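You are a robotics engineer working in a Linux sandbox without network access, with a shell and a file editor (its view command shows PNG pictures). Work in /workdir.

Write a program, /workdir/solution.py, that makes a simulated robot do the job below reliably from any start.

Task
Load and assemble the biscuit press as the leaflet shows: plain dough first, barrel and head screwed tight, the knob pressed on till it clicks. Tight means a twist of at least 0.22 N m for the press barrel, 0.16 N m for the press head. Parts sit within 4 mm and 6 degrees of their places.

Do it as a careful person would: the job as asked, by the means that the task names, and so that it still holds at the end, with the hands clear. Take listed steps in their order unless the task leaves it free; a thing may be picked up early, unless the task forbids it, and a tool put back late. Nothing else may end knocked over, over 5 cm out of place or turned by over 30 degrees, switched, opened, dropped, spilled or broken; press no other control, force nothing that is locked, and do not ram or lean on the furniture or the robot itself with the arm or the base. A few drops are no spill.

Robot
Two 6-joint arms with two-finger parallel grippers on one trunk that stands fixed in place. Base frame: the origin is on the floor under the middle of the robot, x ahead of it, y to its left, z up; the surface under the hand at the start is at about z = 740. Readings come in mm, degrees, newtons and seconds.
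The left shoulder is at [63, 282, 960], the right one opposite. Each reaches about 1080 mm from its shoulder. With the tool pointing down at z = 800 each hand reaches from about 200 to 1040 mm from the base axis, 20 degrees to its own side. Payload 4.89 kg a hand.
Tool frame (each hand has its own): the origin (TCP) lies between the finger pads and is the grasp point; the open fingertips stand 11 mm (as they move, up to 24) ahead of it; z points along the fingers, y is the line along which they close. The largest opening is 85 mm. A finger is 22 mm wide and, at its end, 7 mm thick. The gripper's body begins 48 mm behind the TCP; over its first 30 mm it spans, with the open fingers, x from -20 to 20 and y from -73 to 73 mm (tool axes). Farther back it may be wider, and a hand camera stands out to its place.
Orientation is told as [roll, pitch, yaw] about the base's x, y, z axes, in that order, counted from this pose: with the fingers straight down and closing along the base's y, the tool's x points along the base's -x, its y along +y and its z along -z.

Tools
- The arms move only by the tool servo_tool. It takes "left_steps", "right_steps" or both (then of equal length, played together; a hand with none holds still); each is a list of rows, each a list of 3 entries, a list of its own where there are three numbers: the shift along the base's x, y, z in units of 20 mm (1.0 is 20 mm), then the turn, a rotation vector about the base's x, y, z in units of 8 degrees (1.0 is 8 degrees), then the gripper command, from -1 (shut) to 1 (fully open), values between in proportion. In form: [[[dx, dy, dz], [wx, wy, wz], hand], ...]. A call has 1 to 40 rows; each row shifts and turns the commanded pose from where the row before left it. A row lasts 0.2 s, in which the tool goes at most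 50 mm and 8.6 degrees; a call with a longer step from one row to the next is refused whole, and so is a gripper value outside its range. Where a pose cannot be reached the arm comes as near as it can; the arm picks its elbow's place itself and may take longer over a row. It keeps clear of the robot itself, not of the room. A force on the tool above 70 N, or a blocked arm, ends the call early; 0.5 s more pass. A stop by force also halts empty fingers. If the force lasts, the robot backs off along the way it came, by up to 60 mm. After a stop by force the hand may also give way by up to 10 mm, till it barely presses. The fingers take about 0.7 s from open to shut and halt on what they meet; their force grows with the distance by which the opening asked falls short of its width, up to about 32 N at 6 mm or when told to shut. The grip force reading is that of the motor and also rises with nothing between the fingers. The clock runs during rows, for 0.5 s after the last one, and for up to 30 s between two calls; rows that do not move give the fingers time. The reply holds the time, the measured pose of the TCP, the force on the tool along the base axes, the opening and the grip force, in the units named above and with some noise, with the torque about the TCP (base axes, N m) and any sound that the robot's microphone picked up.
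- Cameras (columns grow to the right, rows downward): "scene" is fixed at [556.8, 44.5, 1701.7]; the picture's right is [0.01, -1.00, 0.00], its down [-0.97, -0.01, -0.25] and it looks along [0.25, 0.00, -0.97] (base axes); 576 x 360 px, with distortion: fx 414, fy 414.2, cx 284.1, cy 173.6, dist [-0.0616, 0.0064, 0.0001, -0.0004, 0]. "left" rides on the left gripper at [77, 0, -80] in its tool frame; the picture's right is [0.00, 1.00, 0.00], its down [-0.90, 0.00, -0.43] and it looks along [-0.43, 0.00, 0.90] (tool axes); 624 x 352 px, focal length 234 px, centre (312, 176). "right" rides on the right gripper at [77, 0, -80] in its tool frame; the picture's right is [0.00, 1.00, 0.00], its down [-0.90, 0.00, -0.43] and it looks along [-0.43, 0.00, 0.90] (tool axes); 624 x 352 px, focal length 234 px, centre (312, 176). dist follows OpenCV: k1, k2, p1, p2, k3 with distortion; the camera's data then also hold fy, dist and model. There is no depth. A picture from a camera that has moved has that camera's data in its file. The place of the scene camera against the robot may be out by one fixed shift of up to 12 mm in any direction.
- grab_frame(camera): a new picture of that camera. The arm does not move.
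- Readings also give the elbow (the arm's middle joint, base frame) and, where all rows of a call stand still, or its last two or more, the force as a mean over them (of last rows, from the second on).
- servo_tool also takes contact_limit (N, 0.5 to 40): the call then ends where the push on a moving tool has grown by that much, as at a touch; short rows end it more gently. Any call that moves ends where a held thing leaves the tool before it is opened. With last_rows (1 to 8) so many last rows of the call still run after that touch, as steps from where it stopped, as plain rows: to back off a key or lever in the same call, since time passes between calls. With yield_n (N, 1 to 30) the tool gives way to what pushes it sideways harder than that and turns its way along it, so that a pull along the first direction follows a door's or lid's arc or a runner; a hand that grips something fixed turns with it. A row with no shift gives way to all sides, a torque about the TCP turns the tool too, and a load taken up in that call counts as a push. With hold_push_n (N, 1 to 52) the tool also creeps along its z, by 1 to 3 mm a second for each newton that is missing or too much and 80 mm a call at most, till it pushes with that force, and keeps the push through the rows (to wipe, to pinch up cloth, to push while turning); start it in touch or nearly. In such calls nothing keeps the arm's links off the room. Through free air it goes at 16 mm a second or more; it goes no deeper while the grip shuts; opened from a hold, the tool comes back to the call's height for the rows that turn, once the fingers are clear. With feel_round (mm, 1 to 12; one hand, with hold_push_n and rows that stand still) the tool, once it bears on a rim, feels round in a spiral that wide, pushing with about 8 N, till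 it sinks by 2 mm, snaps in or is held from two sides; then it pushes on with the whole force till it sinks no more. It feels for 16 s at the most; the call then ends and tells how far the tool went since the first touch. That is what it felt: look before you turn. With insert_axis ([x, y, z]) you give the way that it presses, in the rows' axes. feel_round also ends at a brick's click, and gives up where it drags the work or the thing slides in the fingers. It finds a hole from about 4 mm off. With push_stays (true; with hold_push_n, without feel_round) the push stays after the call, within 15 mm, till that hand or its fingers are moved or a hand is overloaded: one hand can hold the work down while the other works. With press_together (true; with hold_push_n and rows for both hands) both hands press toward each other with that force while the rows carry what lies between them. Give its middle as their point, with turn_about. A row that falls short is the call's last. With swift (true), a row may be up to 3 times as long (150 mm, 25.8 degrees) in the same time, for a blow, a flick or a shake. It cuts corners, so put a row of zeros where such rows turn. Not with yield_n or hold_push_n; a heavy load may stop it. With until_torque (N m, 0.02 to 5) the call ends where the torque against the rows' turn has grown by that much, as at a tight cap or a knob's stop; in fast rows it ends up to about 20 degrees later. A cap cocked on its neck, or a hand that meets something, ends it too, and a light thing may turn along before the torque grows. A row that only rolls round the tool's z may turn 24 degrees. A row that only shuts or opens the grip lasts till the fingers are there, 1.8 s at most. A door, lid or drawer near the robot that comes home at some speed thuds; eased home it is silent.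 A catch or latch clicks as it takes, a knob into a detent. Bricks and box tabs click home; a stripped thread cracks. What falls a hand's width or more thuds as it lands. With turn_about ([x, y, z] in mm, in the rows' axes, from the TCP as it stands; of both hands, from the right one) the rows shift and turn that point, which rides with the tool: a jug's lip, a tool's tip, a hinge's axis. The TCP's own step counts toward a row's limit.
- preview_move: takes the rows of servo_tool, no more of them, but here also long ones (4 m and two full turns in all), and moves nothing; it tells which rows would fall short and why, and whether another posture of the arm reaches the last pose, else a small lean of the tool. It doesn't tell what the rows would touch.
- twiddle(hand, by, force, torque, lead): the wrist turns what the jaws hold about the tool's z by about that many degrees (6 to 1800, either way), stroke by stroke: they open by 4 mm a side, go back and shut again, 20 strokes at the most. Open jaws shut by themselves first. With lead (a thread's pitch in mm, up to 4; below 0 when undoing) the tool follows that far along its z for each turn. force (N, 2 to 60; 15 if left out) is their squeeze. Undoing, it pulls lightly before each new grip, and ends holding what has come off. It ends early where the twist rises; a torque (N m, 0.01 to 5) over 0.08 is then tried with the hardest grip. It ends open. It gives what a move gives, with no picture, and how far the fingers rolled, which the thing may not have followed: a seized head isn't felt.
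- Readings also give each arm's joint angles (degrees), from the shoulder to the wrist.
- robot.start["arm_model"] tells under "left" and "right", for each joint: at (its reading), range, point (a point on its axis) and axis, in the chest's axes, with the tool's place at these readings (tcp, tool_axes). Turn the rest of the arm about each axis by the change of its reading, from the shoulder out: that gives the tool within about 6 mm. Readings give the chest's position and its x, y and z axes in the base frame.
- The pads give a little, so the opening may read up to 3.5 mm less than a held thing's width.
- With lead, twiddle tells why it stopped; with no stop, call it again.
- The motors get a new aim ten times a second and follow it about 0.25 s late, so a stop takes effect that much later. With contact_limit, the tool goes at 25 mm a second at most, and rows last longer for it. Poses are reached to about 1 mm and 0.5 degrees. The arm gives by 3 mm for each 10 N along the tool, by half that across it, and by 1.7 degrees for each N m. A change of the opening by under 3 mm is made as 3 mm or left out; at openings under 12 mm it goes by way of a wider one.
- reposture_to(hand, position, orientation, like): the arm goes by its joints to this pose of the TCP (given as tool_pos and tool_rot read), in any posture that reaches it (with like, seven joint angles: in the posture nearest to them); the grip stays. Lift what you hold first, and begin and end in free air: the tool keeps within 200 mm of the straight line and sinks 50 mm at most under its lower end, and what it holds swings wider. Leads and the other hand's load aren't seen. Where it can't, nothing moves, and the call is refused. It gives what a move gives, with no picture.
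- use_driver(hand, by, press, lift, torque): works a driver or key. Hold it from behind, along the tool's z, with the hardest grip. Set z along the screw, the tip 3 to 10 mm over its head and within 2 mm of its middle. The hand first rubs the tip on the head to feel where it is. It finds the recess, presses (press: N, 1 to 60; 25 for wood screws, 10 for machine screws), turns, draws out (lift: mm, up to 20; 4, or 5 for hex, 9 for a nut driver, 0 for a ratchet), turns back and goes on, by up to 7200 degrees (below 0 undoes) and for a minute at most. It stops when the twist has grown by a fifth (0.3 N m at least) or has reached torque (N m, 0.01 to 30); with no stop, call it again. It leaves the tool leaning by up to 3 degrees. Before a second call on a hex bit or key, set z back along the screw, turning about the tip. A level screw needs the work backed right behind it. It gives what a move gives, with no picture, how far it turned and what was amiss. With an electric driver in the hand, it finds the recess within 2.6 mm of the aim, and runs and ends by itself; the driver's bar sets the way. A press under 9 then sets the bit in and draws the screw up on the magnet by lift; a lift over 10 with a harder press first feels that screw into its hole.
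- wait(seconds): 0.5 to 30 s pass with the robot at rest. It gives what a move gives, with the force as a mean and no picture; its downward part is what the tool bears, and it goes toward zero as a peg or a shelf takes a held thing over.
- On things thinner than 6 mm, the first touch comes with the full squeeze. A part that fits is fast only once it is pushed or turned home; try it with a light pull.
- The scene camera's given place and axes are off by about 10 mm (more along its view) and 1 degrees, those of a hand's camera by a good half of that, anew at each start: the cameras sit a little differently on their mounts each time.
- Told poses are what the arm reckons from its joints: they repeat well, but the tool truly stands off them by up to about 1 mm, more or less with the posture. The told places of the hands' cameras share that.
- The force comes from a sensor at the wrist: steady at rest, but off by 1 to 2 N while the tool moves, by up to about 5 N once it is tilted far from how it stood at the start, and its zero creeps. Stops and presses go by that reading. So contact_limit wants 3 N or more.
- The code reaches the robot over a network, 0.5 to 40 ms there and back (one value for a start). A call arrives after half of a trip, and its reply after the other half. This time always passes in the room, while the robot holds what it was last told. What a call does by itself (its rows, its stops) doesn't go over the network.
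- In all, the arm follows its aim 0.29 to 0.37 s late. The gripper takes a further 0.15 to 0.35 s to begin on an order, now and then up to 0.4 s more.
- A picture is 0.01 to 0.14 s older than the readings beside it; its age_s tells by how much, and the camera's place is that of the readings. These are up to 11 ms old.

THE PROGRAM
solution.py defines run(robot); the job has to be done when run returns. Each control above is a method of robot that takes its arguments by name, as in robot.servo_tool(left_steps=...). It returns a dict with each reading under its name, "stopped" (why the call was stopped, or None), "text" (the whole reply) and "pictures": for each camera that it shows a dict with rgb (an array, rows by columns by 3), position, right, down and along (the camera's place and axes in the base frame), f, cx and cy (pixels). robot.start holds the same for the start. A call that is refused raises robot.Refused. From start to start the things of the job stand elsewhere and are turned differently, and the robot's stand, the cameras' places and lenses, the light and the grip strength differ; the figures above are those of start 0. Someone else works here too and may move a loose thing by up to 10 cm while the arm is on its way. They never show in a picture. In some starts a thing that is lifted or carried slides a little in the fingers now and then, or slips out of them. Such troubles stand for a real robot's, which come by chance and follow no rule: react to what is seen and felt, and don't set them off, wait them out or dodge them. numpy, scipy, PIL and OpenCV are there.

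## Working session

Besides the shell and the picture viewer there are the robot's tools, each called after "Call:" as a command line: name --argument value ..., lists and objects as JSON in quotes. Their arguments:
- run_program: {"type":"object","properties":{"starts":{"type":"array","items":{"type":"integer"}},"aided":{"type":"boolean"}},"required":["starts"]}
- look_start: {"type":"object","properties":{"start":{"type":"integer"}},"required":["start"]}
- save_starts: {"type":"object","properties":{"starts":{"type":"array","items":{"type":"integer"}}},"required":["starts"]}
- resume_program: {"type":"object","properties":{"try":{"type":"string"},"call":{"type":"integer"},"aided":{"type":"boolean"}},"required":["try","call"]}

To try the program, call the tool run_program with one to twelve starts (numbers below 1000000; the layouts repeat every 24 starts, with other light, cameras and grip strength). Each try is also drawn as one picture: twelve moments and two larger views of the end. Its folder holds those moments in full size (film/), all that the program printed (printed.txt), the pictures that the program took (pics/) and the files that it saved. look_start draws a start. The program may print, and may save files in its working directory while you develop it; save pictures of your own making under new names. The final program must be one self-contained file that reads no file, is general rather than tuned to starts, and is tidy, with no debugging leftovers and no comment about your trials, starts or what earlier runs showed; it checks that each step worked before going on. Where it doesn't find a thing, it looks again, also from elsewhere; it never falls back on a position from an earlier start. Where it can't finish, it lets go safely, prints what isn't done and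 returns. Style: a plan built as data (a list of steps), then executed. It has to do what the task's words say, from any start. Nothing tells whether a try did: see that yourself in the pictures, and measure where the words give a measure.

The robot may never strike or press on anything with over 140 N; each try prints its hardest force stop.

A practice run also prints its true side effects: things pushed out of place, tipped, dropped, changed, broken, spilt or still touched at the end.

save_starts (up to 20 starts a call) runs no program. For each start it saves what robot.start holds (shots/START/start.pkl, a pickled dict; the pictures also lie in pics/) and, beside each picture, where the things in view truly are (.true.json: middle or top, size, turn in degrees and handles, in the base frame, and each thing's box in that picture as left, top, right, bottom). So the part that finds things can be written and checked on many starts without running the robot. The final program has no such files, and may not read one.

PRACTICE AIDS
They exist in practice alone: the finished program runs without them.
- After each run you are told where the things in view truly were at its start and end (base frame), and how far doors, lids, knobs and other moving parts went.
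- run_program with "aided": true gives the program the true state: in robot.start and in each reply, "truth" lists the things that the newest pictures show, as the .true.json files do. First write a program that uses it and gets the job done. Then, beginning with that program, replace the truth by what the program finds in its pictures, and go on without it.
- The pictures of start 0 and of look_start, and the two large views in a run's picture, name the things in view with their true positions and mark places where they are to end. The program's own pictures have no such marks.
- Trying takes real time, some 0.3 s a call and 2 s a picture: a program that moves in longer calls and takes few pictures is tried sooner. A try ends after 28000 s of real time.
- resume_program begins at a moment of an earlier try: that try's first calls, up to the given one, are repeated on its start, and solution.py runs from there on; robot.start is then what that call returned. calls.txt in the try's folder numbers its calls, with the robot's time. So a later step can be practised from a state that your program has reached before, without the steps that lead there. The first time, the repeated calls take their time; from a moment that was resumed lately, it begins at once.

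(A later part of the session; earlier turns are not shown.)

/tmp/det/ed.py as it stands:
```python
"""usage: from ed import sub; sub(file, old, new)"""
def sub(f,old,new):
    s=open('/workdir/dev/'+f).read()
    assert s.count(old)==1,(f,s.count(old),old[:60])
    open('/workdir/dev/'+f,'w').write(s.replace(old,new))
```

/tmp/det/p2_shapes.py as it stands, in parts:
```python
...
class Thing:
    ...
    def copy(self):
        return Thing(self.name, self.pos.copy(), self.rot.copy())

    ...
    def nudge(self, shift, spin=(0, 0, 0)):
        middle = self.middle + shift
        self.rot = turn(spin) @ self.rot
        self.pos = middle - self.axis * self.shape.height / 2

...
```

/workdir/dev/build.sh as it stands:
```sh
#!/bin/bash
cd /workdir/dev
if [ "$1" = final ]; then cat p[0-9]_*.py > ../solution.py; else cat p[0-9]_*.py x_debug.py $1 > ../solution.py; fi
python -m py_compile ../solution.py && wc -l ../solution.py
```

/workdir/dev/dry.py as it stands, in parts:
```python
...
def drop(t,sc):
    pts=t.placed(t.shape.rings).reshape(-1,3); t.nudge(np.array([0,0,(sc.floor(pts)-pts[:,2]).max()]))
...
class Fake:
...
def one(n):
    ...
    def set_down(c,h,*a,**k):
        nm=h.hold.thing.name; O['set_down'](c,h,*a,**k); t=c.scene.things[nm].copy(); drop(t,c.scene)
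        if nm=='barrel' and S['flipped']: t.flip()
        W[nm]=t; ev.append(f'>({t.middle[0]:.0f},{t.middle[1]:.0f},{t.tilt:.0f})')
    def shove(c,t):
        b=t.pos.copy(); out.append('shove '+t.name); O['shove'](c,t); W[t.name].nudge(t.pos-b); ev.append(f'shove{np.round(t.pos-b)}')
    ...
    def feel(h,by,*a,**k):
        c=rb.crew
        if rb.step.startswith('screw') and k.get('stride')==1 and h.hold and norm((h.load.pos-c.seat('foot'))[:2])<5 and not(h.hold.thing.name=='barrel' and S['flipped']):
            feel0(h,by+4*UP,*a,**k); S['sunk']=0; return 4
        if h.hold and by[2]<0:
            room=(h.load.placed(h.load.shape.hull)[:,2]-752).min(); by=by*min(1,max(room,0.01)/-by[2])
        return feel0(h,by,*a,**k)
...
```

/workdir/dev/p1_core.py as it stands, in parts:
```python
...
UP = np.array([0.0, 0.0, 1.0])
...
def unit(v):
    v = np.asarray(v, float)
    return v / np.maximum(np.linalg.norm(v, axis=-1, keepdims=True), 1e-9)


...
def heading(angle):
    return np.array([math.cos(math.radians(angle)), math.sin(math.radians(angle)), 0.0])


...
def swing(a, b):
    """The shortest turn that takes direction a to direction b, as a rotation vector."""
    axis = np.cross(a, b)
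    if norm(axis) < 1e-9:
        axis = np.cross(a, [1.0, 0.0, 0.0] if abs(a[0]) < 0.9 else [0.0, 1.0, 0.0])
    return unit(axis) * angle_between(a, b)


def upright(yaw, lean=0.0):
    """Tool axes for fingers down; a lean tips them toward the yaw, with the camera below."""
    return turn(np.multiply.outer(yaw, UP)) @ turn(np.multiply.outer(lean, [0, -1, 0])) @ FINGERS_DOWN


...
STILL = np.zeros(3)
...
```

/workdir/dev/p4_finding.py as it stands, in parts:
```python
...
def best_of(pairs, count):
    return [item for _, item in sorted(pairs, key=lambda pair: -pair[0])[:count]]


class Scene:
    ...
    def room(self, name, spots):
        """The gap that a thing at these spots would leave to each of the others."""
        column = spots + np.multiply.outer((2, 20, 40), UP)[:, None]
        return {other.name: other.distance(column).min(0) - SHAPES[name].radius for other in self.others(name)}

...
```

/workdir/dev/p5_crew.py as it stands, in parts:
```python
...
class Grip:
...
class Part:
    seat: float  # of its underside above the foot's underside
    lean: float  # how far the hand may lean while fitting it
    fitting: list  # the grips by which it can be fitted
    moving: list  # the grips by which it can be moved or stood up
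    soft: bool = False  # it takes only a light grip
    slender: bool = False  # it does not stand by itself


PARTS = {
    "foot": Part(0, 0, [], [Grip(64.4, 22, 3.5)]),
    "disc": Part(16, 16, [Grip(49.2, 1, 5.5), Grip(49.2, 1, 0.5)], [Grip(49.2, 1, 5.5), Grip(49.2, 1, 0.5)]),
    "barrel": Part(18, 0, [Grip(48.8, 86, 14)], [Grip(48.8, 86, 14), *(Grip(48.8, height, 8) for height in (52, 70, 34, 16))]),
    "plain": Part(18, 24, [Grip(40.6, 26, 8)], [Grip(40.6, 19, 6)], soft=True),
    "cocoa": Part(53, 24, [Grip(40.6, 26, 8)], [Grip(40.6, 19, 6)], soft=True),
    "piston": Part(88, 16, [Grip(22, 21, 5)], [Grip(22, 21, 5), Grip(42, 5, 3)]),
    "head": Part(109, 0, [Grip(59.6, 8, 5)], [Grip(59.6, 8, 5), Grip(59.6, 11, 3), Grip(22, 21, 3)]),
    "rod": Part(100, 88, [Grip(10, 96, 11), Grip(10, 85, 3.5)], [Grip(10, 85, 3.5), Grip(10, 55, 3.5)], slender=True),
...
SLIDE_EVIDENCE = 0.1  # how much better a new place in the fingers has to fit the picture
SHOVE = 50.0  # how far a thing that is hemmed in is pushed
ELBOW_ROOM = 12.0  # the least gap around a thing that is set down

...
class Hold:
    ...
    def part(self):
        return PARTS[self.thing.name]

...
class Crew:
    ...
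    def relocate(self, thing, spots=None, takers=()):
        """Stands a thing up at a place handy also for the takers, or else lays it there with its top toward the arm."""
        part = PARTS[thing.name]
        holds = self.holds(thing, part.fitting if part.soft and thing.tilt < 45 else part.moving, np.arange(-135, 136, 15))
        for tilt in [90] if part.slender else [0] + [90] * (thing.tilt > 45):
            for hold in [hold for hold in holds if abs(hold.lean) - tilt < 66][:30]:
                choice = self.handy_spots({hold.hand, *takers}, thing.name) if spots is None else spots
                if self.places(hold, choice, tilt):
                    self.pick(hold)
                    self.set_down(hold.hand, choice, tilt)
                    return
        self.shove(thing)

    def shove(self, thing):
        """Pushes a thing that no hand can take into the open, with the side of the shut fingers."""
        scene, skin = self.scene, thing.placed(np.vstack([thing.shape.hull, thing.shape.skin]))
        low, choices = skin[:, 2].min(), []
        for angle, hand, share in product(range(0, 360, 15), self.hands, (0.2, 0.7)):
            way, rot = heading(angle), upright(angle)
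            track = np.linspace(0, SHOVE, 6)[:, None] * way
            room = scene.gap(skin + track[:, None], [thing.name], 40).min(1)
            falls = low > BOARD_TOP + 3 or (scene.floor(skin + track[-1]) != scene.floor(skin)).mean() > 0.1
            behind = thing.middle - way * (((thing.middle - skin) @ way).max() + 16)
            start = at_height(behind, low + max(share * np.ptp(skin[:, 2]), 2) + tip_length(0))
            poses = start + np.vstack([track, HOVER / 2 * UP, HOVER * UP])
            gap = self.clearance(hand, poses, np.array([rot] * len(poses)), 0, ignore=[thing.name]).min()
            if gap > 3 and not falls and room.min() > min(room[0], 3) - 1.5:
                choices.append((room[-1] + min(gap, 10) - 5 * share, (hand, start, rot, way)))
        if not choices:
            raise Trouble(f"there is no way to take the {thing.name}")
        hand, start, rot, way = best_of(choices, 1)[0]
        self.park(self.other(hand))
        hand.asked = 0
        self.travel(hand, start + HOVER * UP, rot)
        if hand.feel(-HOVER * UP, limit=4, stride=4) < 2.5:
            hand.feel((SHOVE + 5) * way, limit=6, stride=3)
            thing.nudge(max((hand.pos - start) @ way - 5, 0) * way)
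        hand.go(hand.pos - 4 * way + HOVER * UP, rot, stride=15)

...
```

```bash
cd /workdir/dev && python - <<'E'
from ed import sub
sub('p5_crew.py','''SHOVE = 50.0  # how far a thing that is hemmed in is pushed
''','')
sub('p5_crew.py','''        for angle, hand, share in product(range(0, 360, 15), self.hands, (0.2, 0.7)):
            way, rot = heading(angle), upright(angle)
            track = np.linspace(0, SHOVE, 6)[:, None] * way
''','''        for angle, length, hand, spin, share in product(range(0, 360, 15), (25, 50), self.hands, (0, 180), (0.2, 0.7)):
            way, rot = heading(angle), upright(angle + spin)
            track = np.linspace(0, length, 6)[:, None] * way
''')
sub('p5_crew.py','''choices.append((room[-1] + min(gap, 10) - 5 * share, (hand, start, rot, way)))''','''choices.append((room[-1] + 0.1 * length + min(gap, 10) - 5 * share - spin / 90, (hand, start, rot, way, length)))''')
sub('p5_crew.py','''        hand, start, rot, way = best_of(choices, 1)[0]''','''        hand, start, rot, way, length = best_of(choices, 1)[0]''')
sub('p5_crew.py','''hand.feel((SHOVE + 5) * way''','''hand.feel((length + 5) * way''')
sub('p5_crew.py','''    slender: bool = False  # it does not stand by itself
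''','''    slender: bool = False  # it does not stand by itself
    rocking: float = 0.0  # a tilt from which it falls back onto its underside
''')
sub('p5_crew.py','[Grip(64.4, 22, 3.5)]),','[Grip(64.4, 22, 3.5)], rocking=45),')
sub('p5_crew.py','[Grip(49.2, 1, 5.5), Grip(49.2, 1, 0.5)]),','[Grip(49.2, 1, 5.5), Grip(49.2, 1, 0.5)], rocking=60),')
sub('p5_crew.py','Grip(42, 5, 3)]),','Grip(42, 5, 3)], rocking=45),')
sub('p5_crew.py','Grip(22, 21, 3)]),','Grip(22, 21, 3)], rocking=45),')
sub('p5_crew.py','''[0] + [90] * (thing.tilt > 45):''','''sorted({0, part.rocking, 90 * (thing.tilt > 45)}):''')
sub('dry.py',"t=c.scene.things[nm].copy(); drop(t,c.scene)","""t=c.scene.things[nm].copy()
        if t.tilt<PARTS[nm].rocking+5: t.nudge(STILL,swing(t.axis,UP))
        elif nm=='piston' and t.tilt<150: t.nudge(STILL,unit(swing(UP,t.axis))*(122-t.tilt))
        drop(t,c.scene)""")
E
python dry.py -v 269 321 287| cut -c1-700; sed -n 140,330p p4_finding.py
```

```text
269 ok picks 15 foot 717,-92 18s slack -2 hands (14, 'tighten the head') | screw the barrel on: the barrel takes no thread
    foot:r0 >(717,-92,0) disc:l0 barrel:l45 >(723,88,180) barrel:l0 >(723,88,180) barrel:l-120 >(723,88,90) barrel:l-45 >(723,88,0) barrel:l0 [r az120 z801] plain:l16 cocoa:r16 piston:r60 >(821,-191,0) piston:r0 head:r0 [r az120 z833] rod:l0 knob:r-45 >(760,-225,0) knob:r0 [l az-70 z918]
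321 ok picks 14 foot 771,-2 18s slack -1 hands (14, 'tighten the head') | shove barrel
    foot:r0 >(771,-2,0) disc:l0 shove[-24.  -6.   0.] barrel:l90 >(719,225,90) barrel:l-45 >(719,225,0) barrel:l0 [r az110 z801] plain:l16 cocoa:l16 piston:r0 head:l15 >(708,164,0) head:l0 [r az110 z833] rod:l0 knob:r-135 >(702,-172,90) knob:r-45 >(702,-172,0) knob:r0 [l az-65 z918]
287 ok picks 13 foot 723,59 21s slack 2 hands (14, 'tighten the head') | shove barrel
    foot:l0 >(723,59,0) disc:l0 shove[25.  0.  0.] barrel:l90 >(827,158,90) barrel:l-45 >(827,158,0) barrel:l0 [r az120 z815] plain:l16 cocoa:l16 piston:r30 >(729,-121,0) piston:r0 head:r15 >(717,-122,0) head:r0 [r az115 z833] rod:l0 knob:r0 [l az-115 z916]
        """The height at which the holder would carry the thing, if it is over the holder."""
        holder = self.things.get("holder")
        if thing.name in IN_HOLDER and holder and thing.tilt < 20 and holder.distance(at_height(thing.pos, holder.middle[2])) < 0:
            return holder.pos[2] + IN_HOLDER[thing.name][1]
        return None

    def resting(self, thing):
        """The rule for a thing that rests on what is below it."""
        seat = self.seat_in_holder(thing)
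        if seat is not None:
            rows, sides = standing_at(seat)(thing)
            weight = np.array([1, 0.03, 0.03] if thing.name == "rod" else [1, 1, 1])
            return rows * weight[:, None], sides * weight
        if self.summit is not None and norm(thing.pos - self.summit) < 15:
            return standing_at(thing.pos[2])(thing)[0][1:], 30 * swing(thing.axis, UP)[:2]
        points = thing.placed(thing.shape.rings).reshape(-1, 3)
        floor = self.floor(points)
        rest = min(thing.shape.rest_tilts, key=lambda tilt: abs(tilt - thing.tilt))
        apart = lambda: self.gap(np.vstack([points, thing.placed(thing.shape.skin)]), [thing.name], 9).min() > 6
        settled = abs(rest - thing.tilt) < 7 or (floor.min() == floor.max() and apart())
        if settled and rest in (0, 180):
            level = swing(thing.axis, UP * np.sign(thing.axis[2]))[:2]
            return np.eye(6)[2:5] * 30, 30 * np.r_[floor.max() + thing.shape.height / 2 - thing.middle[2], level]
        lowest = (points[:, 2] - floor).argmin()
        rows = [np.r_[UP, np.radians(np.cross(points[lowest] - thing.middle, UP))], np.r_[0, 0, 0, unit(np.cross(UP, thing.axis))]]
        weight = np.array([5.0, 2.0 * settled])
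        return rows * weight[:, None], weight * [floor[lowest] - points[lowest, 2], rest - thing.tilt]

    def odds_on(self, thing, pictures):
        """The odds of the thing's colour at the points of it that are in view; zero where another covers it."""
        views = [(picture, picture.project(thing.placed(thing.shape.skin))) for picture in pictures]
        return np.concatenate([[]] + [picture.sample(self.unexplained(picture, thing.name), pixels)[picture.sample(picture.open, pixels) > 0]
                                      for picture, pixels in views])

    def colour_share(self, thing, picture):
        """How much of what the picture should show of a thing has its colour."""
        odds = picture.sample(self.odds(picture, thing.shape.colour), picture.project(thing.placed(thing.shape.skin)))
        return np.count_nonzero(odds > 0) / (np.count_nonzero(odds) + 1)

    def gone(self, thing, pictures):
        """Whether the pictures clearly show something else where the thing should be."""
        odds = self.odds_on(thing, [picture for picture in pictures if norm(picture.eye - thing.middle) < 300])
        return np.count_nonzero(odds) > 70 and np.count_nonzero(odds > 0) < 0.12 * np.count_nonzero(odds)

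    def outline(self, thing, pictures):
        """The share of a thing's edges that are where they are due."""
        found = [edges for picture in pictures for edges in [picture.edges(thing, [self.board, *self.others()], 2)] if edges]
        return sum(edges.support for edges in found) / (sum(edges.length.sum() for edges in found) + 20)

    def match(self, thing, pictures):
        """How well the pictures bear out a pose, by edges and by colour: about 1 at best."""
        odds = self.odds_on(thing, pictures)
        shown = np.count_nonzero(odds)
        return self.outline(thing, pictures) * (1 + 0.35 * odds.sum() / (shown + 20)) * min(1, 3 * shown / (len(odds) + 1))

    def fit(self, thing, pictures, reaches=(5, 3, 2, 1.5)):
        adjust([thing], pictures, [self.board, *self.others()], self.resting, reaches)
        if thing.axis @ self.tops.get(thing.name, STILL) < 0:
            thing.flip()
        return self.match(thing, pictures)

    def ground(self, cell):
        """A grid over the part of the table where things may be."""
        x, y = np.meshgrid(*[np.arange(-half, half, cell) for half in WORK_AREA])
        return self.board.placed(np.stack([x, y, 0 * x], -1))

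    def spots(self, name):
        """A grid of the places where a thing can stand wholly on the board."""
        spots = self.ground(12.0).reshape(-1, 3) + (BOARD_TOP - TABLE_TOP) * UP
        return spots[self.floor(spots, margin=-SHAPES[name].radius - 10) == BOARD_TOP]

    def room(self, name, spots):
        """The gap that a thing at these spots would leave to each of the others."""
        column = spots + np.multiply.outer((2, 20, 40), UP)[:, None]
        return {other.name: other.distance(column).min(0) - SHAPES[name].radius for other in self.others(name)}

    def leads(self, name, pictures):
        """The odds of a thing's colour as a function of points, and the (spot, tilt) pairs that are worth trying."""
        shape, odds = SHAPES[name], [self.unexplained(picture, name) for picture in pictures]
        colour_at = lambda points: sum(p.sample(image, p.project(points)) for p, image in zip(pictures, odds))
        ground = self.ground(3.0)
        ground[..., 2] = self.floor(ground) + min(shape.radius, shape.height / 2)
        score = cv2.GaussianBlur(np.maximum(colour_at(ground), 0), (0, 0), shape.extent / 8)
        leads = []
        for spot in [ground[peak] for peak in peaks(score, 3, shape.extent / 2.5)]:
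            crowded = self.gap(spot[None], [name], 99)[0] < shape.extent
            tilts = [0] if name == "holder" else [LEANING, *shape.rest_tilts, *PROPPED * int(crowded)]
            leads += [(spot, tilt) for tilt in tilts if tilt <= 90 or name not in TWO_ENDED]
        return colour_at, leads

    def by_colour(self, name, pictures):
        """Likely poses: resting poses around the spots of the thing's colour, tuned to cover it."""
        shape, random, found = SHAPES[name], np.random.default_rng(0), []
        colour_at, leads = self.leads(name, pictures)
        for spot, tilt in leads:
            tries = np.c_[np.tile(spot[:2], (12, 1)), np.arange(12) * 30]
            for spread in (1, 0.6, 0.3, 0.15):
                tries = np.repeat(tries, 10, 0)
                tries += spread * random.normal(size=tries.shape) * [shape.extent / 3, shape.extent / 3, 25]
                rots = turn(tries[:, 2:] * UP) @ turn([0, tilt, 0])
                points = (shape.skin - UP * shape.height / 2) @ rots.transpose(0, 2, 1) + (tries * [1, 1, 0])[:, None]
                height = (self.floor(points) - points[..., 2]).max(1)
                merit = colour_at(points + height[:, None, None] * UP).mean(1)
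                best = np.argsort(-merit)[:12]
                tries = tries[best]
            middle, rot = at_height(tries[0], height[best[0]]), rots[best[0]]
            found.append((merit[best[0]], Thing(name, middle - rot[:, 2] * shape.height / 2, rot)))
        return best_of(found, 5)

    def by_outline(self, name, pictures):
        """Likely poses by their edges: resting at the spots of the thing's colour, or leaning off the board."""
        shape, (depth, width), found = SHAPES[name], self.board.shape.stretch, []
        shifts = np.array(list(product(np.arange(-24, 25, 3.0), np.arange(-24, 25, 3.0), [0])))
        tries = [(spot, tilt, yaw) for spot, tilt in self.leads(name, pictures)[1] for yaw in range(0, 360, 15 if tilt % 180 else 360)]
        for yaw, out, along in ((0, depth, width), (90, width, depth), (180, depth, width), (270, width, depth)):
            tries += [(self.board.placed(out * heading(yaw) + aside * heading(yaw + 90) + 20 * UP), LEANING, yaw)
                      for aside in np.arange(-along, along + 40, 45)]
        for spot, tilt, yaw in tries:
            thing = Thing(name, STILL, self.board.rot @ turn(yaw * UP) @ turn([0, tilt, 0]))
            thing.nudge(spot - thing.middle)
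            hull = thing.placed(shape.hull[::2]) + shifts[:, None]
            moves = shifts + (self.floor(hull) - hull[..., 2]).max(1)[:, None] * UP
            showing = [picture for picture in pictures if picture.sample(picture.open, picture.project(spot[None]))[0]]
            nearest = sorted(showing, key=lambda picture: norm(picture.eye - spot))[:4]
            merit = sum((picture.sweep(thing, moves) for picture in nearest), np.zeros(len(moves)))
            thing.nudge(moves[merit.argmax()])
            found.append((merit.max(), thing))
        return best_of(found, 8)

    def by_rims(self, name, pictures, cell=1.5):
        """Likely upright poses, from round edges of the right size at the right heights."""
        profile, ground, found = SHAPES[name].profile, self.ground(cell), []
        rims = profile[(profile[:, 1] > np.roll(profile[:, 1], 1)) & (profile[:, 0] > np.roll(profile[:, 0], -1))]
        offsets = np.mgrid[-33:34, -33:34][::-1].astype(np.float32) * cell
        distance = np.hypot(*offsets) + 1e-3
        for floor in (BOARD_TOP, TABLE_TOP):
            score = 0
            for radius, height in rims:
                tensor = 0
                for picture in pictures:
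                    pixels = picture.project(ground + (floor - TABLE_TOP + height) * UP)
                    grain = picture.grain(picture.sample(picture.tones, pixels))
                    tensor = tensor + np.moveaxis(grain, -1, 0) * picture.sample(picture.open, pixels)
                ring = np.exp(-((distance - radius) / cell) ** 2)
                kernels = np.stack([offsets[0] ** 2 - offsets[1] ** 2, 2 * offsets[0] * offsets[1]]) * ring / distance ** 2
                score = score + sum(cv2.filter2D(part, -1, kernel) for part, kernel in zip(tensor, kernels)) / ring.sum()
            found += [Thing(name, at_height(ground[spot], floor)) for spot in peaks(score, 3, 15)]
        return found

    def raised(self, name, pictures):
        """Likely poses off the board: in the holder, or on top of the press for a part that has slipped there."""
        if name in IN_HOLDER and "holder" in self.things:
            along, height = IN_HOLDER[name]
            return [Thing(name, self.things["holder"].placed(np.array([side * along, 0, height]))) for side in (-1, 1)]
        if name in ("barrel", "head", "knob") and self.summit is not None:
            return [Thing(name, self.summit - sunk * UP) for sunk in (2, 10)]
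        return []

    def search(self, name, pictures, least):
        """Looks for a thing that is not among the known ones, and adds it if it matches at least so well."""
        solid, random = self.others(*["holder"] * (name in IN_HOLDER)), np.random.default_rng(0)
        best, best_match = None, 0.0

        def consider(thing):
            nonlocal best, best_match
            match = self.fit(thing, pictures) - MIRAGE.get(name, 0) * (name != "rod" or thing.tilt > 20)
            if (match > best_match and (np.abs((thing.middle - self.board.pos) @ self.board.rot)[:2] < WORK_AREA).all()
                    and all(other.distance(thing.placed(thing.shape.skin)).min() > -3 for other in solid)):
                best, best_match = thing, match

        for source in (self.raised, self.by_colour, self.by_rims, self.by_outline):
            for thing in source(name, pictures):
                consider(thing)
            for _ in range(10):  # a fit can catch on a wrong edge nearby
                if 0.12 < best_match < 0.8:
                    thing = best.copy()
                    thing.nudge(random.normal(size=3) * [3.5, 3.5, 0], random.normal() * 7 * UP)
                    consider(thing)
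            if best_match > SURE_MATCH:
                break
        if best_match > least:
            self.things[name] = best
```

```bash
cd /workdir && dev/build.sh && cd dev && (timeout 3000 python dry.py -q 120:216 > /tmp/dry.txt 2>&1 &)
```

```text
2003 ../solution.py
```

Call:
run_program --starts '[120,121,122,123,124,125,126,127,128,129,130,131]' --aided false

```text
start 120: the program ran to its end; ended at 1508 s after 1000 calls; force stops 0; side effects: none; picture: runs/068_start120/film.png
truly, at the start (base frame, mm): biscuit press foot middle [757.0, 8.0, 765.0], turned 174.0 degrees; star disc middle [859.0, 270.0, 793.0], turned -92.0 degrees; plain dough log middle [930.0, 83.0, 769.0], turned -39.0 degrees; cocoa dough log middle [675.0, -147.0, 769.0], turned -2.0 degrees; press piston middle [922.0, -167.0, 765.0], turned -106.0 degrees; press rod middle [857.0, 200.0, 813.0], turned -92.0 degrees; press barrel middle [761.0, 142.0, 776.0], turned 52.0 degrees; press head middle [892.0, -44.0, 765.0], turned -43.0 degrees; press knob middle [846.0, -151.0, 764.0], turned -56.0 degrees; beech holder middle [858.0, 240.0, 772.0], turned -92.0 degrees; green prep board middle [813.0, 81.0, 746.0], turned -92.0 degrees
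truly, at the end (base frame, mm): biscuit press foot middle [760.0, 7.0, 765.0], turned 146.0 degrees; press piston middle [760.0, 7.0, 853.0], turned -107.0 degrees; press rod middle [760.0, 7.0, 907.0], turned -92.0 degrees; press barrel middle [760.0, 7.0, 820.0], turned 145.0 degrees; press head middle [760.0, 7.0, 874.0], turned 155.0 degrees; press knob middle [760.0, 7.0, 963.0], turned 59.0 degrees
truly, parts that move: door turns from 0 (shut) to 100 (open) degrees: 0 at the start, 0 to 0 on the way, 0 at the end
done: stand the foot within reach
done: lay the disc in the foot
screw the barrel on: the barrel is not between the fingers
screw the barrel on: the barrel is not between the fingers
screw the barrel on: the barrel is not between the fingers
done: screw the barrel on
barrel tightened with 0.37 N m
done: tighten the barrel
done: load the plain dough
done: load the cocoa dough
done: put the piston in
done: screw the head on
head tightened with 0.28 N m
done: tighten the head
done: put the rod in
done: press the knob on

start 121: the program ran to its end; ended at 1187 s after 849 calls; force stops 0; side effects: none; picture: runs/068_start121/film.png
truly, at the start (base frame, mm): biscuit press foot middle [890.0, -54.0, 765.0], turned 135.0 degrees; star disc middle [898.0, 172.0, 793.0], turned -91.0 degrees; plain dough log middle [963.0, 157.0, 769.0], turned 99.0 degrees; cocoa dough log middle [764.0, -30.0, 769.0], turned -63.0 degrees; press piston middle [781.0, -251.0, 765.0], turned -105.0 degrees; press rod middle [897.0, 102.0, 813.0], turned -91.0 degrees; press barrel middle [816.0, 53.0, 802.0], turned -91.0 degrees; press head middle [930.0, -313.0, 765.0], turned -80.0 degrees; press knob middle [844.0, -277.0, 764.0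], turned -75.0 degrees; beech holder middle [898.0, 142.0, 772.0], turned -91.0 degrees
truly, at the end (base frame, mm): biscuit press foot middle [758.0, -32.0, 765.0], turned 132.0 degrees; press rod middle [759.0, -31.0, 907.0], turned -92.0 degrees; press barrel middle [758.0, -32.0, 820.0], turned 45.0 degrees; press head middle [758.0, -32.0, 874.0], turned 117.0 degrees; press knob middle [759.0, -31.0, 963.0], turned 163.0 degrees; door middle [250.0, 622.0, 999.0], turned to 0.0 degrees (shut 0.0, open 100.0)
truly, parts that move: door turns from 0 (shut) to 100 (open) degrees: 0 at the start, 0 to 0 on the way, 0 at the end
done: stand the foot within reach
done: lay the disc in the foot
done: screw the barrel on
barrel tightened with 0.43 N m
done: tighten the barrel
done: load the plain dough
done: load the cocoa dough
done: put the piston in
done: screw the head on
head tightened with 0.28 N m
done: tighten the head
done: put the rod in
done: press the knob on

start 122: the program ran to its end; ended at 1072 s after 777 calls; force stops 0; side effects: none; picture: runs/068_start122/film.png
truly, at the start (base frame, mm): biscuit press foot middle [779.0, -33.0, 765.0], turned -21.0 degrees; star disc middle [854.0, 237.0, 793.0], turned -93.0 degrees; plain dough log middle [669.0, -38.0, 769.0], turned 25.0 degrees; cocoa dough log middle [673.0, -204.0, 769.0], turned -22.0 degrees; press piston middle [772.0, -137.0, 765.0], turned -19.0 degrees; press rod middle [851.0, 167.0, 813.0], turned -93.0 degrees; press barrel middle [768.0, 121.0, 802.0], turned -93.0 degrees; press head middle [907.0, 3.0, 765.0], turned -141.0 degrees; press knob middle [811.0, -246.0, 764.0], turned 17.0 degrees
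truly, at the end (base frame, mm): biscuit press foot middle [778.0, -2.0, 765.0], turned -24.0 degrees; press piston middle [778.0, -2.0, 853.0], turned -22.0 degrees; press rod middle [778.0, -1.0, 907.0], turned -95.0 degrees; press barrel middle [778.0, -2.0, 820.0], turned 44.0 degrees; press head middle [778.0, -2.0, 874.0], turned 59.0 degrees; press knob middle [778.0, -1.0, 963.0], turned 129.0 degrees
done: stand the foot within reach
done: lay the disc in the foot
done: screw the barrel on
barrel tightened with 0.41 N m
done: tighten the barrel
done: load the plain dough
done: load the cocoa dough
done: put the piston in
done: screw the head on
head tightened with 0.28 N m
done: tighten the head
done: put the rod in
done: press the knob on

start 123: the program ran to its end; ended at 1422 s after 981 calls; force stops 0; side effects: none; picture: runs/068_start123/film.png
truly, at the start (base frame, mm): biscuit press foot middle [844.0, -47.0, 765.0], turned -91.0 degrees; star disc middle [887.0, 182.0, 793.0], turned -91.0 degrees; plain dough log middle [965.0, -69.0, 769.0], turned -92.0 degrees; cocoa dough log middle [726.0, 7.0, 769.0], turned -122.0 degrees; press piston middle [753.0, -92.0, 765.0], turned 93.0 degrees; press rod middle [886.0, 112.0, 813.0], turned -91.0 degrees; press barrel middle [805.0, 64.0, 802.0], turned -91.0 degrees; press head middle [974.0, 7.0, 765.0], turned -55.0 degrees; press knob middle [911.0, -285.0, 764.0], turned -25.0 degrees; door lever middle [539.0, 622.0, 1021.0], turned to -0.0 degrees (shut 0.0, open 40.0); beech holder middle [886.0, 152.0, 772.0], turned -91.0 degrees
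truly, at the end (base frame, mm): biscuit press foot middle [747.0, 2.0, 765.0], turned -115.0 degrees; press rod middle [747.0, 2.0, 907.0], turned -109.0 degrees; press barrel middle [747.0, 2.0, 820.0], turned 30.0 degrees; press head middle [747.0, 2.0, 874.0], turned 132.0 degrees; press knob middle [747.0, 3.0, 963.0], turned -141.0 degrees; door lever middle [539.0, 622.0, 1021.0], turned to -0.0 degrees (shut 0.0, open 40.0); door middle [250.0, 622.0, 999.0], turned to 0.0 degrees (shut 0.0, open 100.0)
truly, parts that move: door lever turns from 0 (shut) to 40 (open) degrees: -0 at the start, -0 to -0 on the way, -0 at the end; door turns from 0 (shut) to 100 (open) degrees: 0 at the start, 0 to 0 on the way, 0 at the end
done: stand the foot within reach
done: lay the disc in the foot
screw the barrel on: the barrel is not between the fingers
done: screw the barrel on
barrel tightened with 0.32 N m
done: tighten the barrel
done: load the plain dough
done: load the cocoa dough
done: put the piston in
screw the head on: the head is not between the fingers
done: screw the head on
head tightened with 0.27 N m
done: tighten the head
done: put the rod in
done: press the knob on

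start 124: the program ran to its end; ended at 1469 s after 1027 calls; force stops 0; side effects: none; picture: runs/068_start124/film.png
truly, at the start (base frame, mm): biscuit press foot middle [858.0, 40.0, 765.0], turned 114.0 degrees; star disc middle [837.0, 240.0, 793.0], turned -90.0 degrees; plain dough log middle [700.0, 133.0, 769.0], turned -90.0 degrees; cocoa dough log middle [688.0, -245.0, 769.0], turned 135.0 degrees; press piston middle [918.0, -127.0, 765.0], turned 54.0 degrees; press rod middle [837.0, 170.0, 813.0], turned -90.0 degrees; press barrel middle [751.0, 59.0, 776.0], turned -27.0 degrees; press head middle [702.0, -74.0, 765.0], turned 85.0 degrees; press knob middle [763.0, -269.0, 758.0], turned 176.0 degrees; beech holder middle [837.0, 210.0, 772.0], turned -90.0 degrees; green prep board middle [797.0, 51.0, 746.0], turned -90.0 degrees
truly, at the end (base frame, mm): biscuit press foot middle [772.0, 13.0, 765.0], turned 93.0 degrees; press piston middle [772.0, 13.0, 853.0], turned 54.0 degrees; press rod middle [772.0, 14.0, 907.0], turned -90.0 degrees; press barrel middle [772.0, 13.0, 820.0], turned -113.0 degrees; press head middle [772.0, 13.0, 874.0], turned -81.0 degrees; press knob middle [772.0, 14.0, 963.0], turned -61.0 degrees; door lever middle [489.0, 672.0, 1021.0], turned to -0.0 degrees (shut 0.0, open 40.0)
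truly, parts that move: door turns from 0 (shut) to 100 (open) degrees: 0 at the start, 0 to 0 on the way, 0 at the end; door lever turns from 0 (shut) to 40 (open) degrees: -0 at the start, -0 to -0 on the way, -0 at the end
done: stand the foot within reach
done: lay the disc in the foot
screw the barrel on: the barrel takes no thread
done: screw the barrel on
barrel tightened with 0.36 N m
done: tighten the barrel
done: load the plain dough
done: load the cocoa dough
done: put the piston in
done: screw the head on
head tightened with 0.29 N m
done: tighten the head
done: put the rod in
done: press the knob on

start 125: the program ran to its end; ended at 1682 s after 1190 calls; force stops 0; side effects: none; picture: runs/068_start125/film.png
truly, at the start (base frame, mm): biscuit press foot middle [804.0, -121.0, 765.0], turned 120.0 degrees; star disc middle [865.0, 157.0, 793.0], turned -92.0 degrees; plain dough log middle [741.0, 183.0, 769.0], turned 105.0 degrees; cocoa dough log middle [927.0, -281.0, 769.0], turned 159.0 degrees; press piston middle [926.0, -175.0, 765.0], turned 51.0 degrees; press rod middle [862.0, 87.0, 813.0], turned -92.0 degrees; press barrel middle [774.0, 17.0, 776.0], turned -2.0 degrees; press head middle [695.0, -212.0, 765.0], turned 178.0 degrees; press knob middle [857.0, -264.0, 764.0], turned 146.0 degrees
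truly, at the end (base frame, mm): biscuit press foot middle [725.0, -87.0, 765.0], turned 101.0 degrees; press piston middle [724.0, -87.0, 853.0], turned 34.0 degrees; press rod middle [724.0, -86.0, 907.0], turned -93.0 degrees; press barrel middle [725.0, -87.0, 820.0], turned 148.0 degrees; press head middle [725.0, -87.0, 874.0], turned -7.0 degrees; press knob middle [724.0, -86.0, 963.0], turned -101.0 degrees
truly, parts that move: door lever turns from 0 (shut) to 40 (open) degrees: -0 at the start, -0 to -0 on the way, -0 at the end
done: stand the foot within reach
done: lay the disc in the foot
screw the barrel on: the barrel takes no thread
screw the barrel on: the barrel is not between the fingers
done: screw the barrel on
tighten the barrel: the steadying hand has not got the press
barrel tightened with 0.39 N m
done: tighten the barrel
done: load the plain dough
done: load the cocoa dough
done: put the piston in
done: screw the head on
head tightened with 0.27 N m
done: tighten the head
done: put the rod in
done: press the knob on

start 126: the program ran to its end; ended at 1475 s after 1020 calls; force stops 0; side effects: none; picture: runs/068_start126/film.png
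truly, at the start (base frame, mm): biscuit press foot middle [873.0, 53.0, 765.0], turned -109.0 degrees; star disc middle [845.0, 235.0, 793.0], turned -90.0 degrees; plain dough log middle [849.0, 334.0, 769.0], turned -84.0 degrees; cocoa dough log middle [686.0, -16.0, 769.0], turned -53.0 degrees; press piston middle [722.0, -105.0, 765.0], turned 106.0 degrees; press rod middle [845.0, 165.0, 813.0], turned -90.0 degrees; press barrel middle [777.0, -5.0, 777.0], turned 17.0 degrees; press head middle [673.0, 152.0, 765.0], turned 124.0 degrees; press knob middle [868.0, -241.0, 764.0], turned 149.0 degrees; beech holder middle [845.0, 205.0, 772.0], turned -90.0 degrees; door lever middle [489.0, 672.0, 1021.0], turned to -0.0 degrees (shut 0.0, open 40.0); green prep board middle [805.0, 45.0, 746.0], turned -90.0 degrees
truly, at the end (base frame, mm): biscuit press foot middle [782.0, 5.0, 765.0], turned -115.0 degrees; press piston middle [782.0, 5.0, 853.0], turned 107.0 degrees; press rod middle [781.0, 5.0, 907.0], turned -90.0 degrees; press barrel middle [782.0, 5.0, 820.0], turned -83.0 degrees; press head middle [782.0, 5.0, 874.0], turned -89.0 degrees; press knob middle [781.0, 5.0, 963.0], turned -96.0 degrees; door lever middle [489.0, 672.0, 1021.0], turned to -0.0 degrees (shut 0.0, open 40.0)
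truly, parts that move: door lever turns from 0 (shut) to 40 (open) degrees: -0 at the start, -0 to -0 on the way, -0 at the end; door turns from 0 (shut) to 100 (open) degrees: 0 at the start, 0 to 0 on the way, 0 at the end
done: stand the foot within reach
done: lay the disc in the foot
screw the barrel on: the barrel takes no thread
done: screw the barrel on
barrel tightened with 0.32 N m
done: tighten the barrel
done: load the plain dough
done: load the cocoa dough
done: put the piston in
done: screw the head on
head tightened with 0.26 N m
done: tighten the head
done: put the rod in
done: press the knob on

start 127: the program ran to its end; ended at 1079 s after 731 calls; force stops 0; side effects: none; picture: runs/068_start127/film.png
truly, at the start (base frame, mm): biscuit press foot middle [868.0, 98.0, 765.0], turned 103.0 degrees; star disc middle [848.0, 348.0, 793.0], turned -89.0 degrees; plain dough log middle [751.0, 384.0, 769.0], turned 31.0 degrees; cocoa dough log middle [690.0, -31.0, 769.0], turned -4.0 degrees; press piston middle [676.0, 102.0, 765.0], turned -158.0 degrees; press rod middle [849.0, 278.0, 813.0], turned -89.0 degrees; press barrel middle [770.0, 227.0, 802.0], turned -89.0 degrees; press head middle [677.0, 191.0, 765.0], turned 58.0 degrees; press knob middle [850.0, -87.0, 764.0], turned -45.0 degrees; beech holder middle [849.0, 318.0, 772.0], turned -89.0 degrees; green prep board middle [811.0, 158.0, 746.0], turned -89.0 degrees
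truly, at the end (base frame, mm): biscuit press foot middle [776.0, -5.0, 765.0], turned 91.0 degrees; press piston middle [777.0, -5.0, 853.0], turned -152.0 degrees; press rod middle [776.0, -6.0, 907.0], turned -89.0 degrees; press barrel middle [776.0, -5.0, 820.0], turned 40.0 degrees; press head middle [776.0, -5.0, 874.0], turned -148.0 degrees; press knob middle [776.0, -6.0, 963.0], turned 71.0 degrees; door lever middle [489.0, 772.0, 1021.0], turned to -0.0 degrees (shut 0.0, open 40.0)
truly, parts that move: door lever turns from 0 (shut) to 40 (open) degrees: -0 at the start, -0 to -0 on the way, -0 at the end; door turns from 0 (shut) to 100 (open) degrees: 0 at the start, 0 to 0 on the way, 0 at the end
done: stand the foot within reach
done: lay the disc in the foot
done: screw the barrel on
barrel tightened with 0.41 N m
done: tighten the barrel
done: load the plain dough
done: load the cocoa dough
done: put the piston in
done: screw the head on
head tightened with 0.27 N m
done: tighten the head
done: put the rod in
done: press the knob on

start 128: the program ran to its end; ended at 1231 s after 877 calls; force stops 0; side effects: none; picture: runs/068_start128/film.png
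truly, at the start (base frame, mm): biscuit press foot middle [857.0, 36.0, 765.0], turned -93.0 degrees; star disc middle [908.0, 264.0, 793.0], turned -93.0 degrees; plain dough log middle [772.0, 338.0, 769.0], turned 166.0 degrees; cocoa dough log middle [816.0, -140.0, 769.0], turned -23.0 degrees; press piston middle [738.0, -198.0, 765.0], turned 46.0 degrees; press rod middle [905.0, 194.0, 813.0], turned -93.0 degrees; press barrel middle [820.0, 131.0, 776.0], turned 97.0 degrees; press head middle [763.0, 30.0, 765.0], turned -99.0 degrees; press knob middle [913.0, -174.0, 764.0], turned 29.0 degrees; door lever middle [539.0, 672.0, 1021.0], turned to -0.0 degrees (shut 0.0, open 40.0)
truly, at the end (base frame, mm): biscuit press foot middle [771.0, 2.0, 765.0], turned -89.0 degrees; press piston middle [771.0, 2.0, 853.0], turned 46.0 degrees; press rod middle [771.0, 2.0, 907.0], turned -92.0 degrees; press barrel middle [771.0, 2.0, 820.0], turned -62.0 degrees; press head middle [771.0, 2.0, 874.0], turned 54.0 degrees; press knob middle [771.0, 2.0, 963.0], turned 145.0 degrees; door lever middle [539.0, 672.0, 1021.0], turned to -0.0 degrees (shut 0.0, open 40.0); door middle [250.0, 672.0, 999.0], turned to 0.0 degrees (shut 0.0, open 100.0)
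truly, parts that move: door lever turns from 0 (shut) to 40 (open) degrees: -0 at the start, -0 to -0 on the way, -0 at the end; door turns from 0 (shut) to 100 (open) degrees: 0 at the start, 0 to 0 on the way, 0 at the end
done: stand the foot within reach
done: lay the disc in the foot
done: screw the barrel on
barrel tightened with 0.37 N m
done: tighten the barrel
done: load the plain dough
done: load the cocoa dough
done: put the piston in
done: screw the head on
head tightened with 0.29 N m
done: tighten the head
done: put the rod in
done: press the knob on

start 129: the program ran to its end; ended at 1209 s after 809 calls; force stops 0; side effects: none; picture: runs/068_start129/film.png
truly, at the start (base frame, mm): biscuit press foot middle [870.0, -45.0, 765.0], turned -69.0 degrees; star disc middle [834.0, 228.0, 793.0], turned -89.0 degrees; plain dough log middle [679.0, 136.0, 769.0], turned -9.0 degrees; cocoa dough log middle [695.0, 41.0, 769.0], turned -171.0 degrees; press piston middle [709.0, -95.0, 765.0], turned 4.0 degrees; press rod middle [835.0, 158.0, 813.0], turned -89.0 degrees; press barrel middle [756.0, 107.0, 802.0], turned -89.0 degrees; press head middle [935.0, 150.0, 765.0], turned -135.0 degrees; press knob middle [826.0, -318.0, 752.0], turned -152.0 degrees; beech holder middle [835.0, 198.0, 772.0], turned -89.0 degrees; green prep board middle [797.0, 38.0, 746.0], turned -89.0 degrees
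truly, at the end (base frame, mm): biscuit press foot middle [775.0, -3.0, 765.0], turned -77.0 degrees; press piston middle [775.0, -3.0, 853.0], turned -7.0 degrees; press rod middle [775.0, -3.0, 907.0], turned -89.0 degrees; press barrel middle [775.0, -3.0, 820.0], turned 43.0 degrees; press head middle [775.0, -3.0, 874.0], turned 10.0 degrees; press knob middle [775.0, -3.0, 963.0], turned -113.0 degrees
truly, parts that move: door lever turns from 0 (shut) to 40 (open) degrees: -0 at the start, -0 to -0 on the way, -0 at the end; door turns from 0 (shut) to 100 (open) degrees: 0 at the start, 0 to 0 on the way, 0 at the end
done: stand the foot within reach
done: lay the disc in the foot
done: screw the barrel on
barrel tightened with 0.36 N m
done: tighten the barrel
done: load the plain dough
done: load the cocoa dough
done: put the piston in
done: screw the head on
head tightened with 0.28 N m
done: tighten the head
done: put the rod in
done: press the knob on

start 130: the program ran to its end; ended at 1124 s after 770 calls; force stops 0; side effects: none; picture: runs/068_start130/film.png
truly, at the start (base frame, mm): biscuit press foot middle [861.0, 6.0, 765.0], turned 106.0 degrees; star disc middle [847.0, 224.0, 793.0], turned -90.0 degrees; plain dough log middle [690.0, -93.0, 769.0], turned -15.0 degrees; cocoa dough log middle [710.0, 30.0, 769.0], turned 179.0 degrees; press piston middle [758.0, -150.0, 765.0], turned 167.0 degrees; press rod middle [846.0, 154.0, 813.0], turned -90.0 degrees; press barrel middle [766.0, 104.0, 802.0], turned -90.0 degrees; press head middle [935.0, -196.0, 765.0], turned -87.0 degrees; press knob middle [864.0, -202.0, 764.0], turned 1.0 degrees; beech holder middle [846.0, 194.0, 772.0], turned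 -90.0 degrees; green prep board middle [805.0, 34.0, 746.0], turned -90.0 degrees
truly, at the end (base frame, mm): biscuit press foot middle [781.0, -18.0, 765.0], turned 97.0 degrees; press piston middle [781.0, -18.0, 853.0], turned 171.0 degrees; press rod middle [780.0, -18.0, 907.0], turned -90.0 degrees; press barrel middle [781.0, -18.0, 820.0], turned 40.0 degrees; press head middle [781.0, -18.0, 874.0], turned 105.0 degrees; press knob middle [780.0, -18.0, 963.0], turned 116.0 degrees; door lever middle [489.0, 672.0, 1021.0], turned to -0.0 degrees (shut 0.0, open 40.0)
truly, parts that move: door turns from 0 (shut) to 100 (open) degrees: 0 at the start, 0 to 0 on the way, 0 at the end; door lever turns from 0 (shut) to 40 (open) degrees: -0 at the start, -0 to -0 on the way, -0 at the end
done: stand the foot within reach
done: lay the disc in the foot
done: screw the barrel on
barrel tightened with 0.36 N m
done: tighten the barrel
done: load the plain dough
done: load the cocoa dough
done: put the piston in
done: screw the head on
head tightened with 0.27 N m
done: tighten the head
done: put the rod in
done: press the knob on

start 131: the program ran to its end; ended at 1414 s after 1005 calls; force stops 0; side effects: none; picture: runs/068_start131/film.png
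truly, at the start (base frame, mm): biscuit press foot middle [805.0, 55.0, 765.0], turned -90.0 degrees; star disc middle [845.0, 285.0, 793.0], turned -90.0 degrees; plain dough log middle [723.0, 278.0, 769.0], turned -93.0 degrees; cocoa dough log middle [709.0, -67.0, 769.0], turned 107.0 degrees; press piston middle [926.0, 9.0, 765.0], turned -31.0 degrees; press rod middle [845.0, 215.0, 813.0], turned -90.0 degrees; press barrel middle [845.0, 145.0, 776.0], turned 82.0 degrees; press head middle [692.0, 38.0, 765.0], turned -46.0 degrees; press knob middle [869.0, -110.0, 764.0], turned 8.0 degrees; beech holder middle [845.0, 255.0, 772.0], turned -90.0 degrees; green prep board middle [805.0, 95.0, 746.0], turned -90.0 degrees; door lever middle [489.0, 722.0, 1021.0], turned to -0.0 degrees (shut 0.0, open 40.0)
truly, at the end (base frame, mm): biscuit press foot middle [785.0, 6.0, 765.0], turned -101.0 degrees; press piston middle [785.0, 6.0, 853.0], turned -44.0 degrees; press rod middle [785.0, 6.0, 907.0], turned -88.0 degrees; press barrel middle [785.0, 6.0, 820.0], turned -63.0 degrees; press head middle [785.0, 6.0, 874.0], turned 78.0 degrees; press knob middle [785.0, 6.0, 963.0], turned 124.0 degrees
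truly, parts that move: door lever turns from 0 (shut) to 40 (open) degrees: -0 at the start, -0 to -0 on the way, -0 at the end; door turns from 0 (shut) to 100 (open) degrees: 0 at the start, 0 to 0 on the way, 0 at the end
done: stand the foot within reach
done: lay the disc in the foot
screw the barrel on: the barrel takes no thread
done: screw the barrel on
barrel tightened with 0.38 N m
done: tighten the barrel
done: load the plain dough
done: load the cocoa dough
done: put the piston in
done: screw the head on
head tightened with 0.27 N m
done: tighten the head
done: put the rod in
done: press the knob on
```

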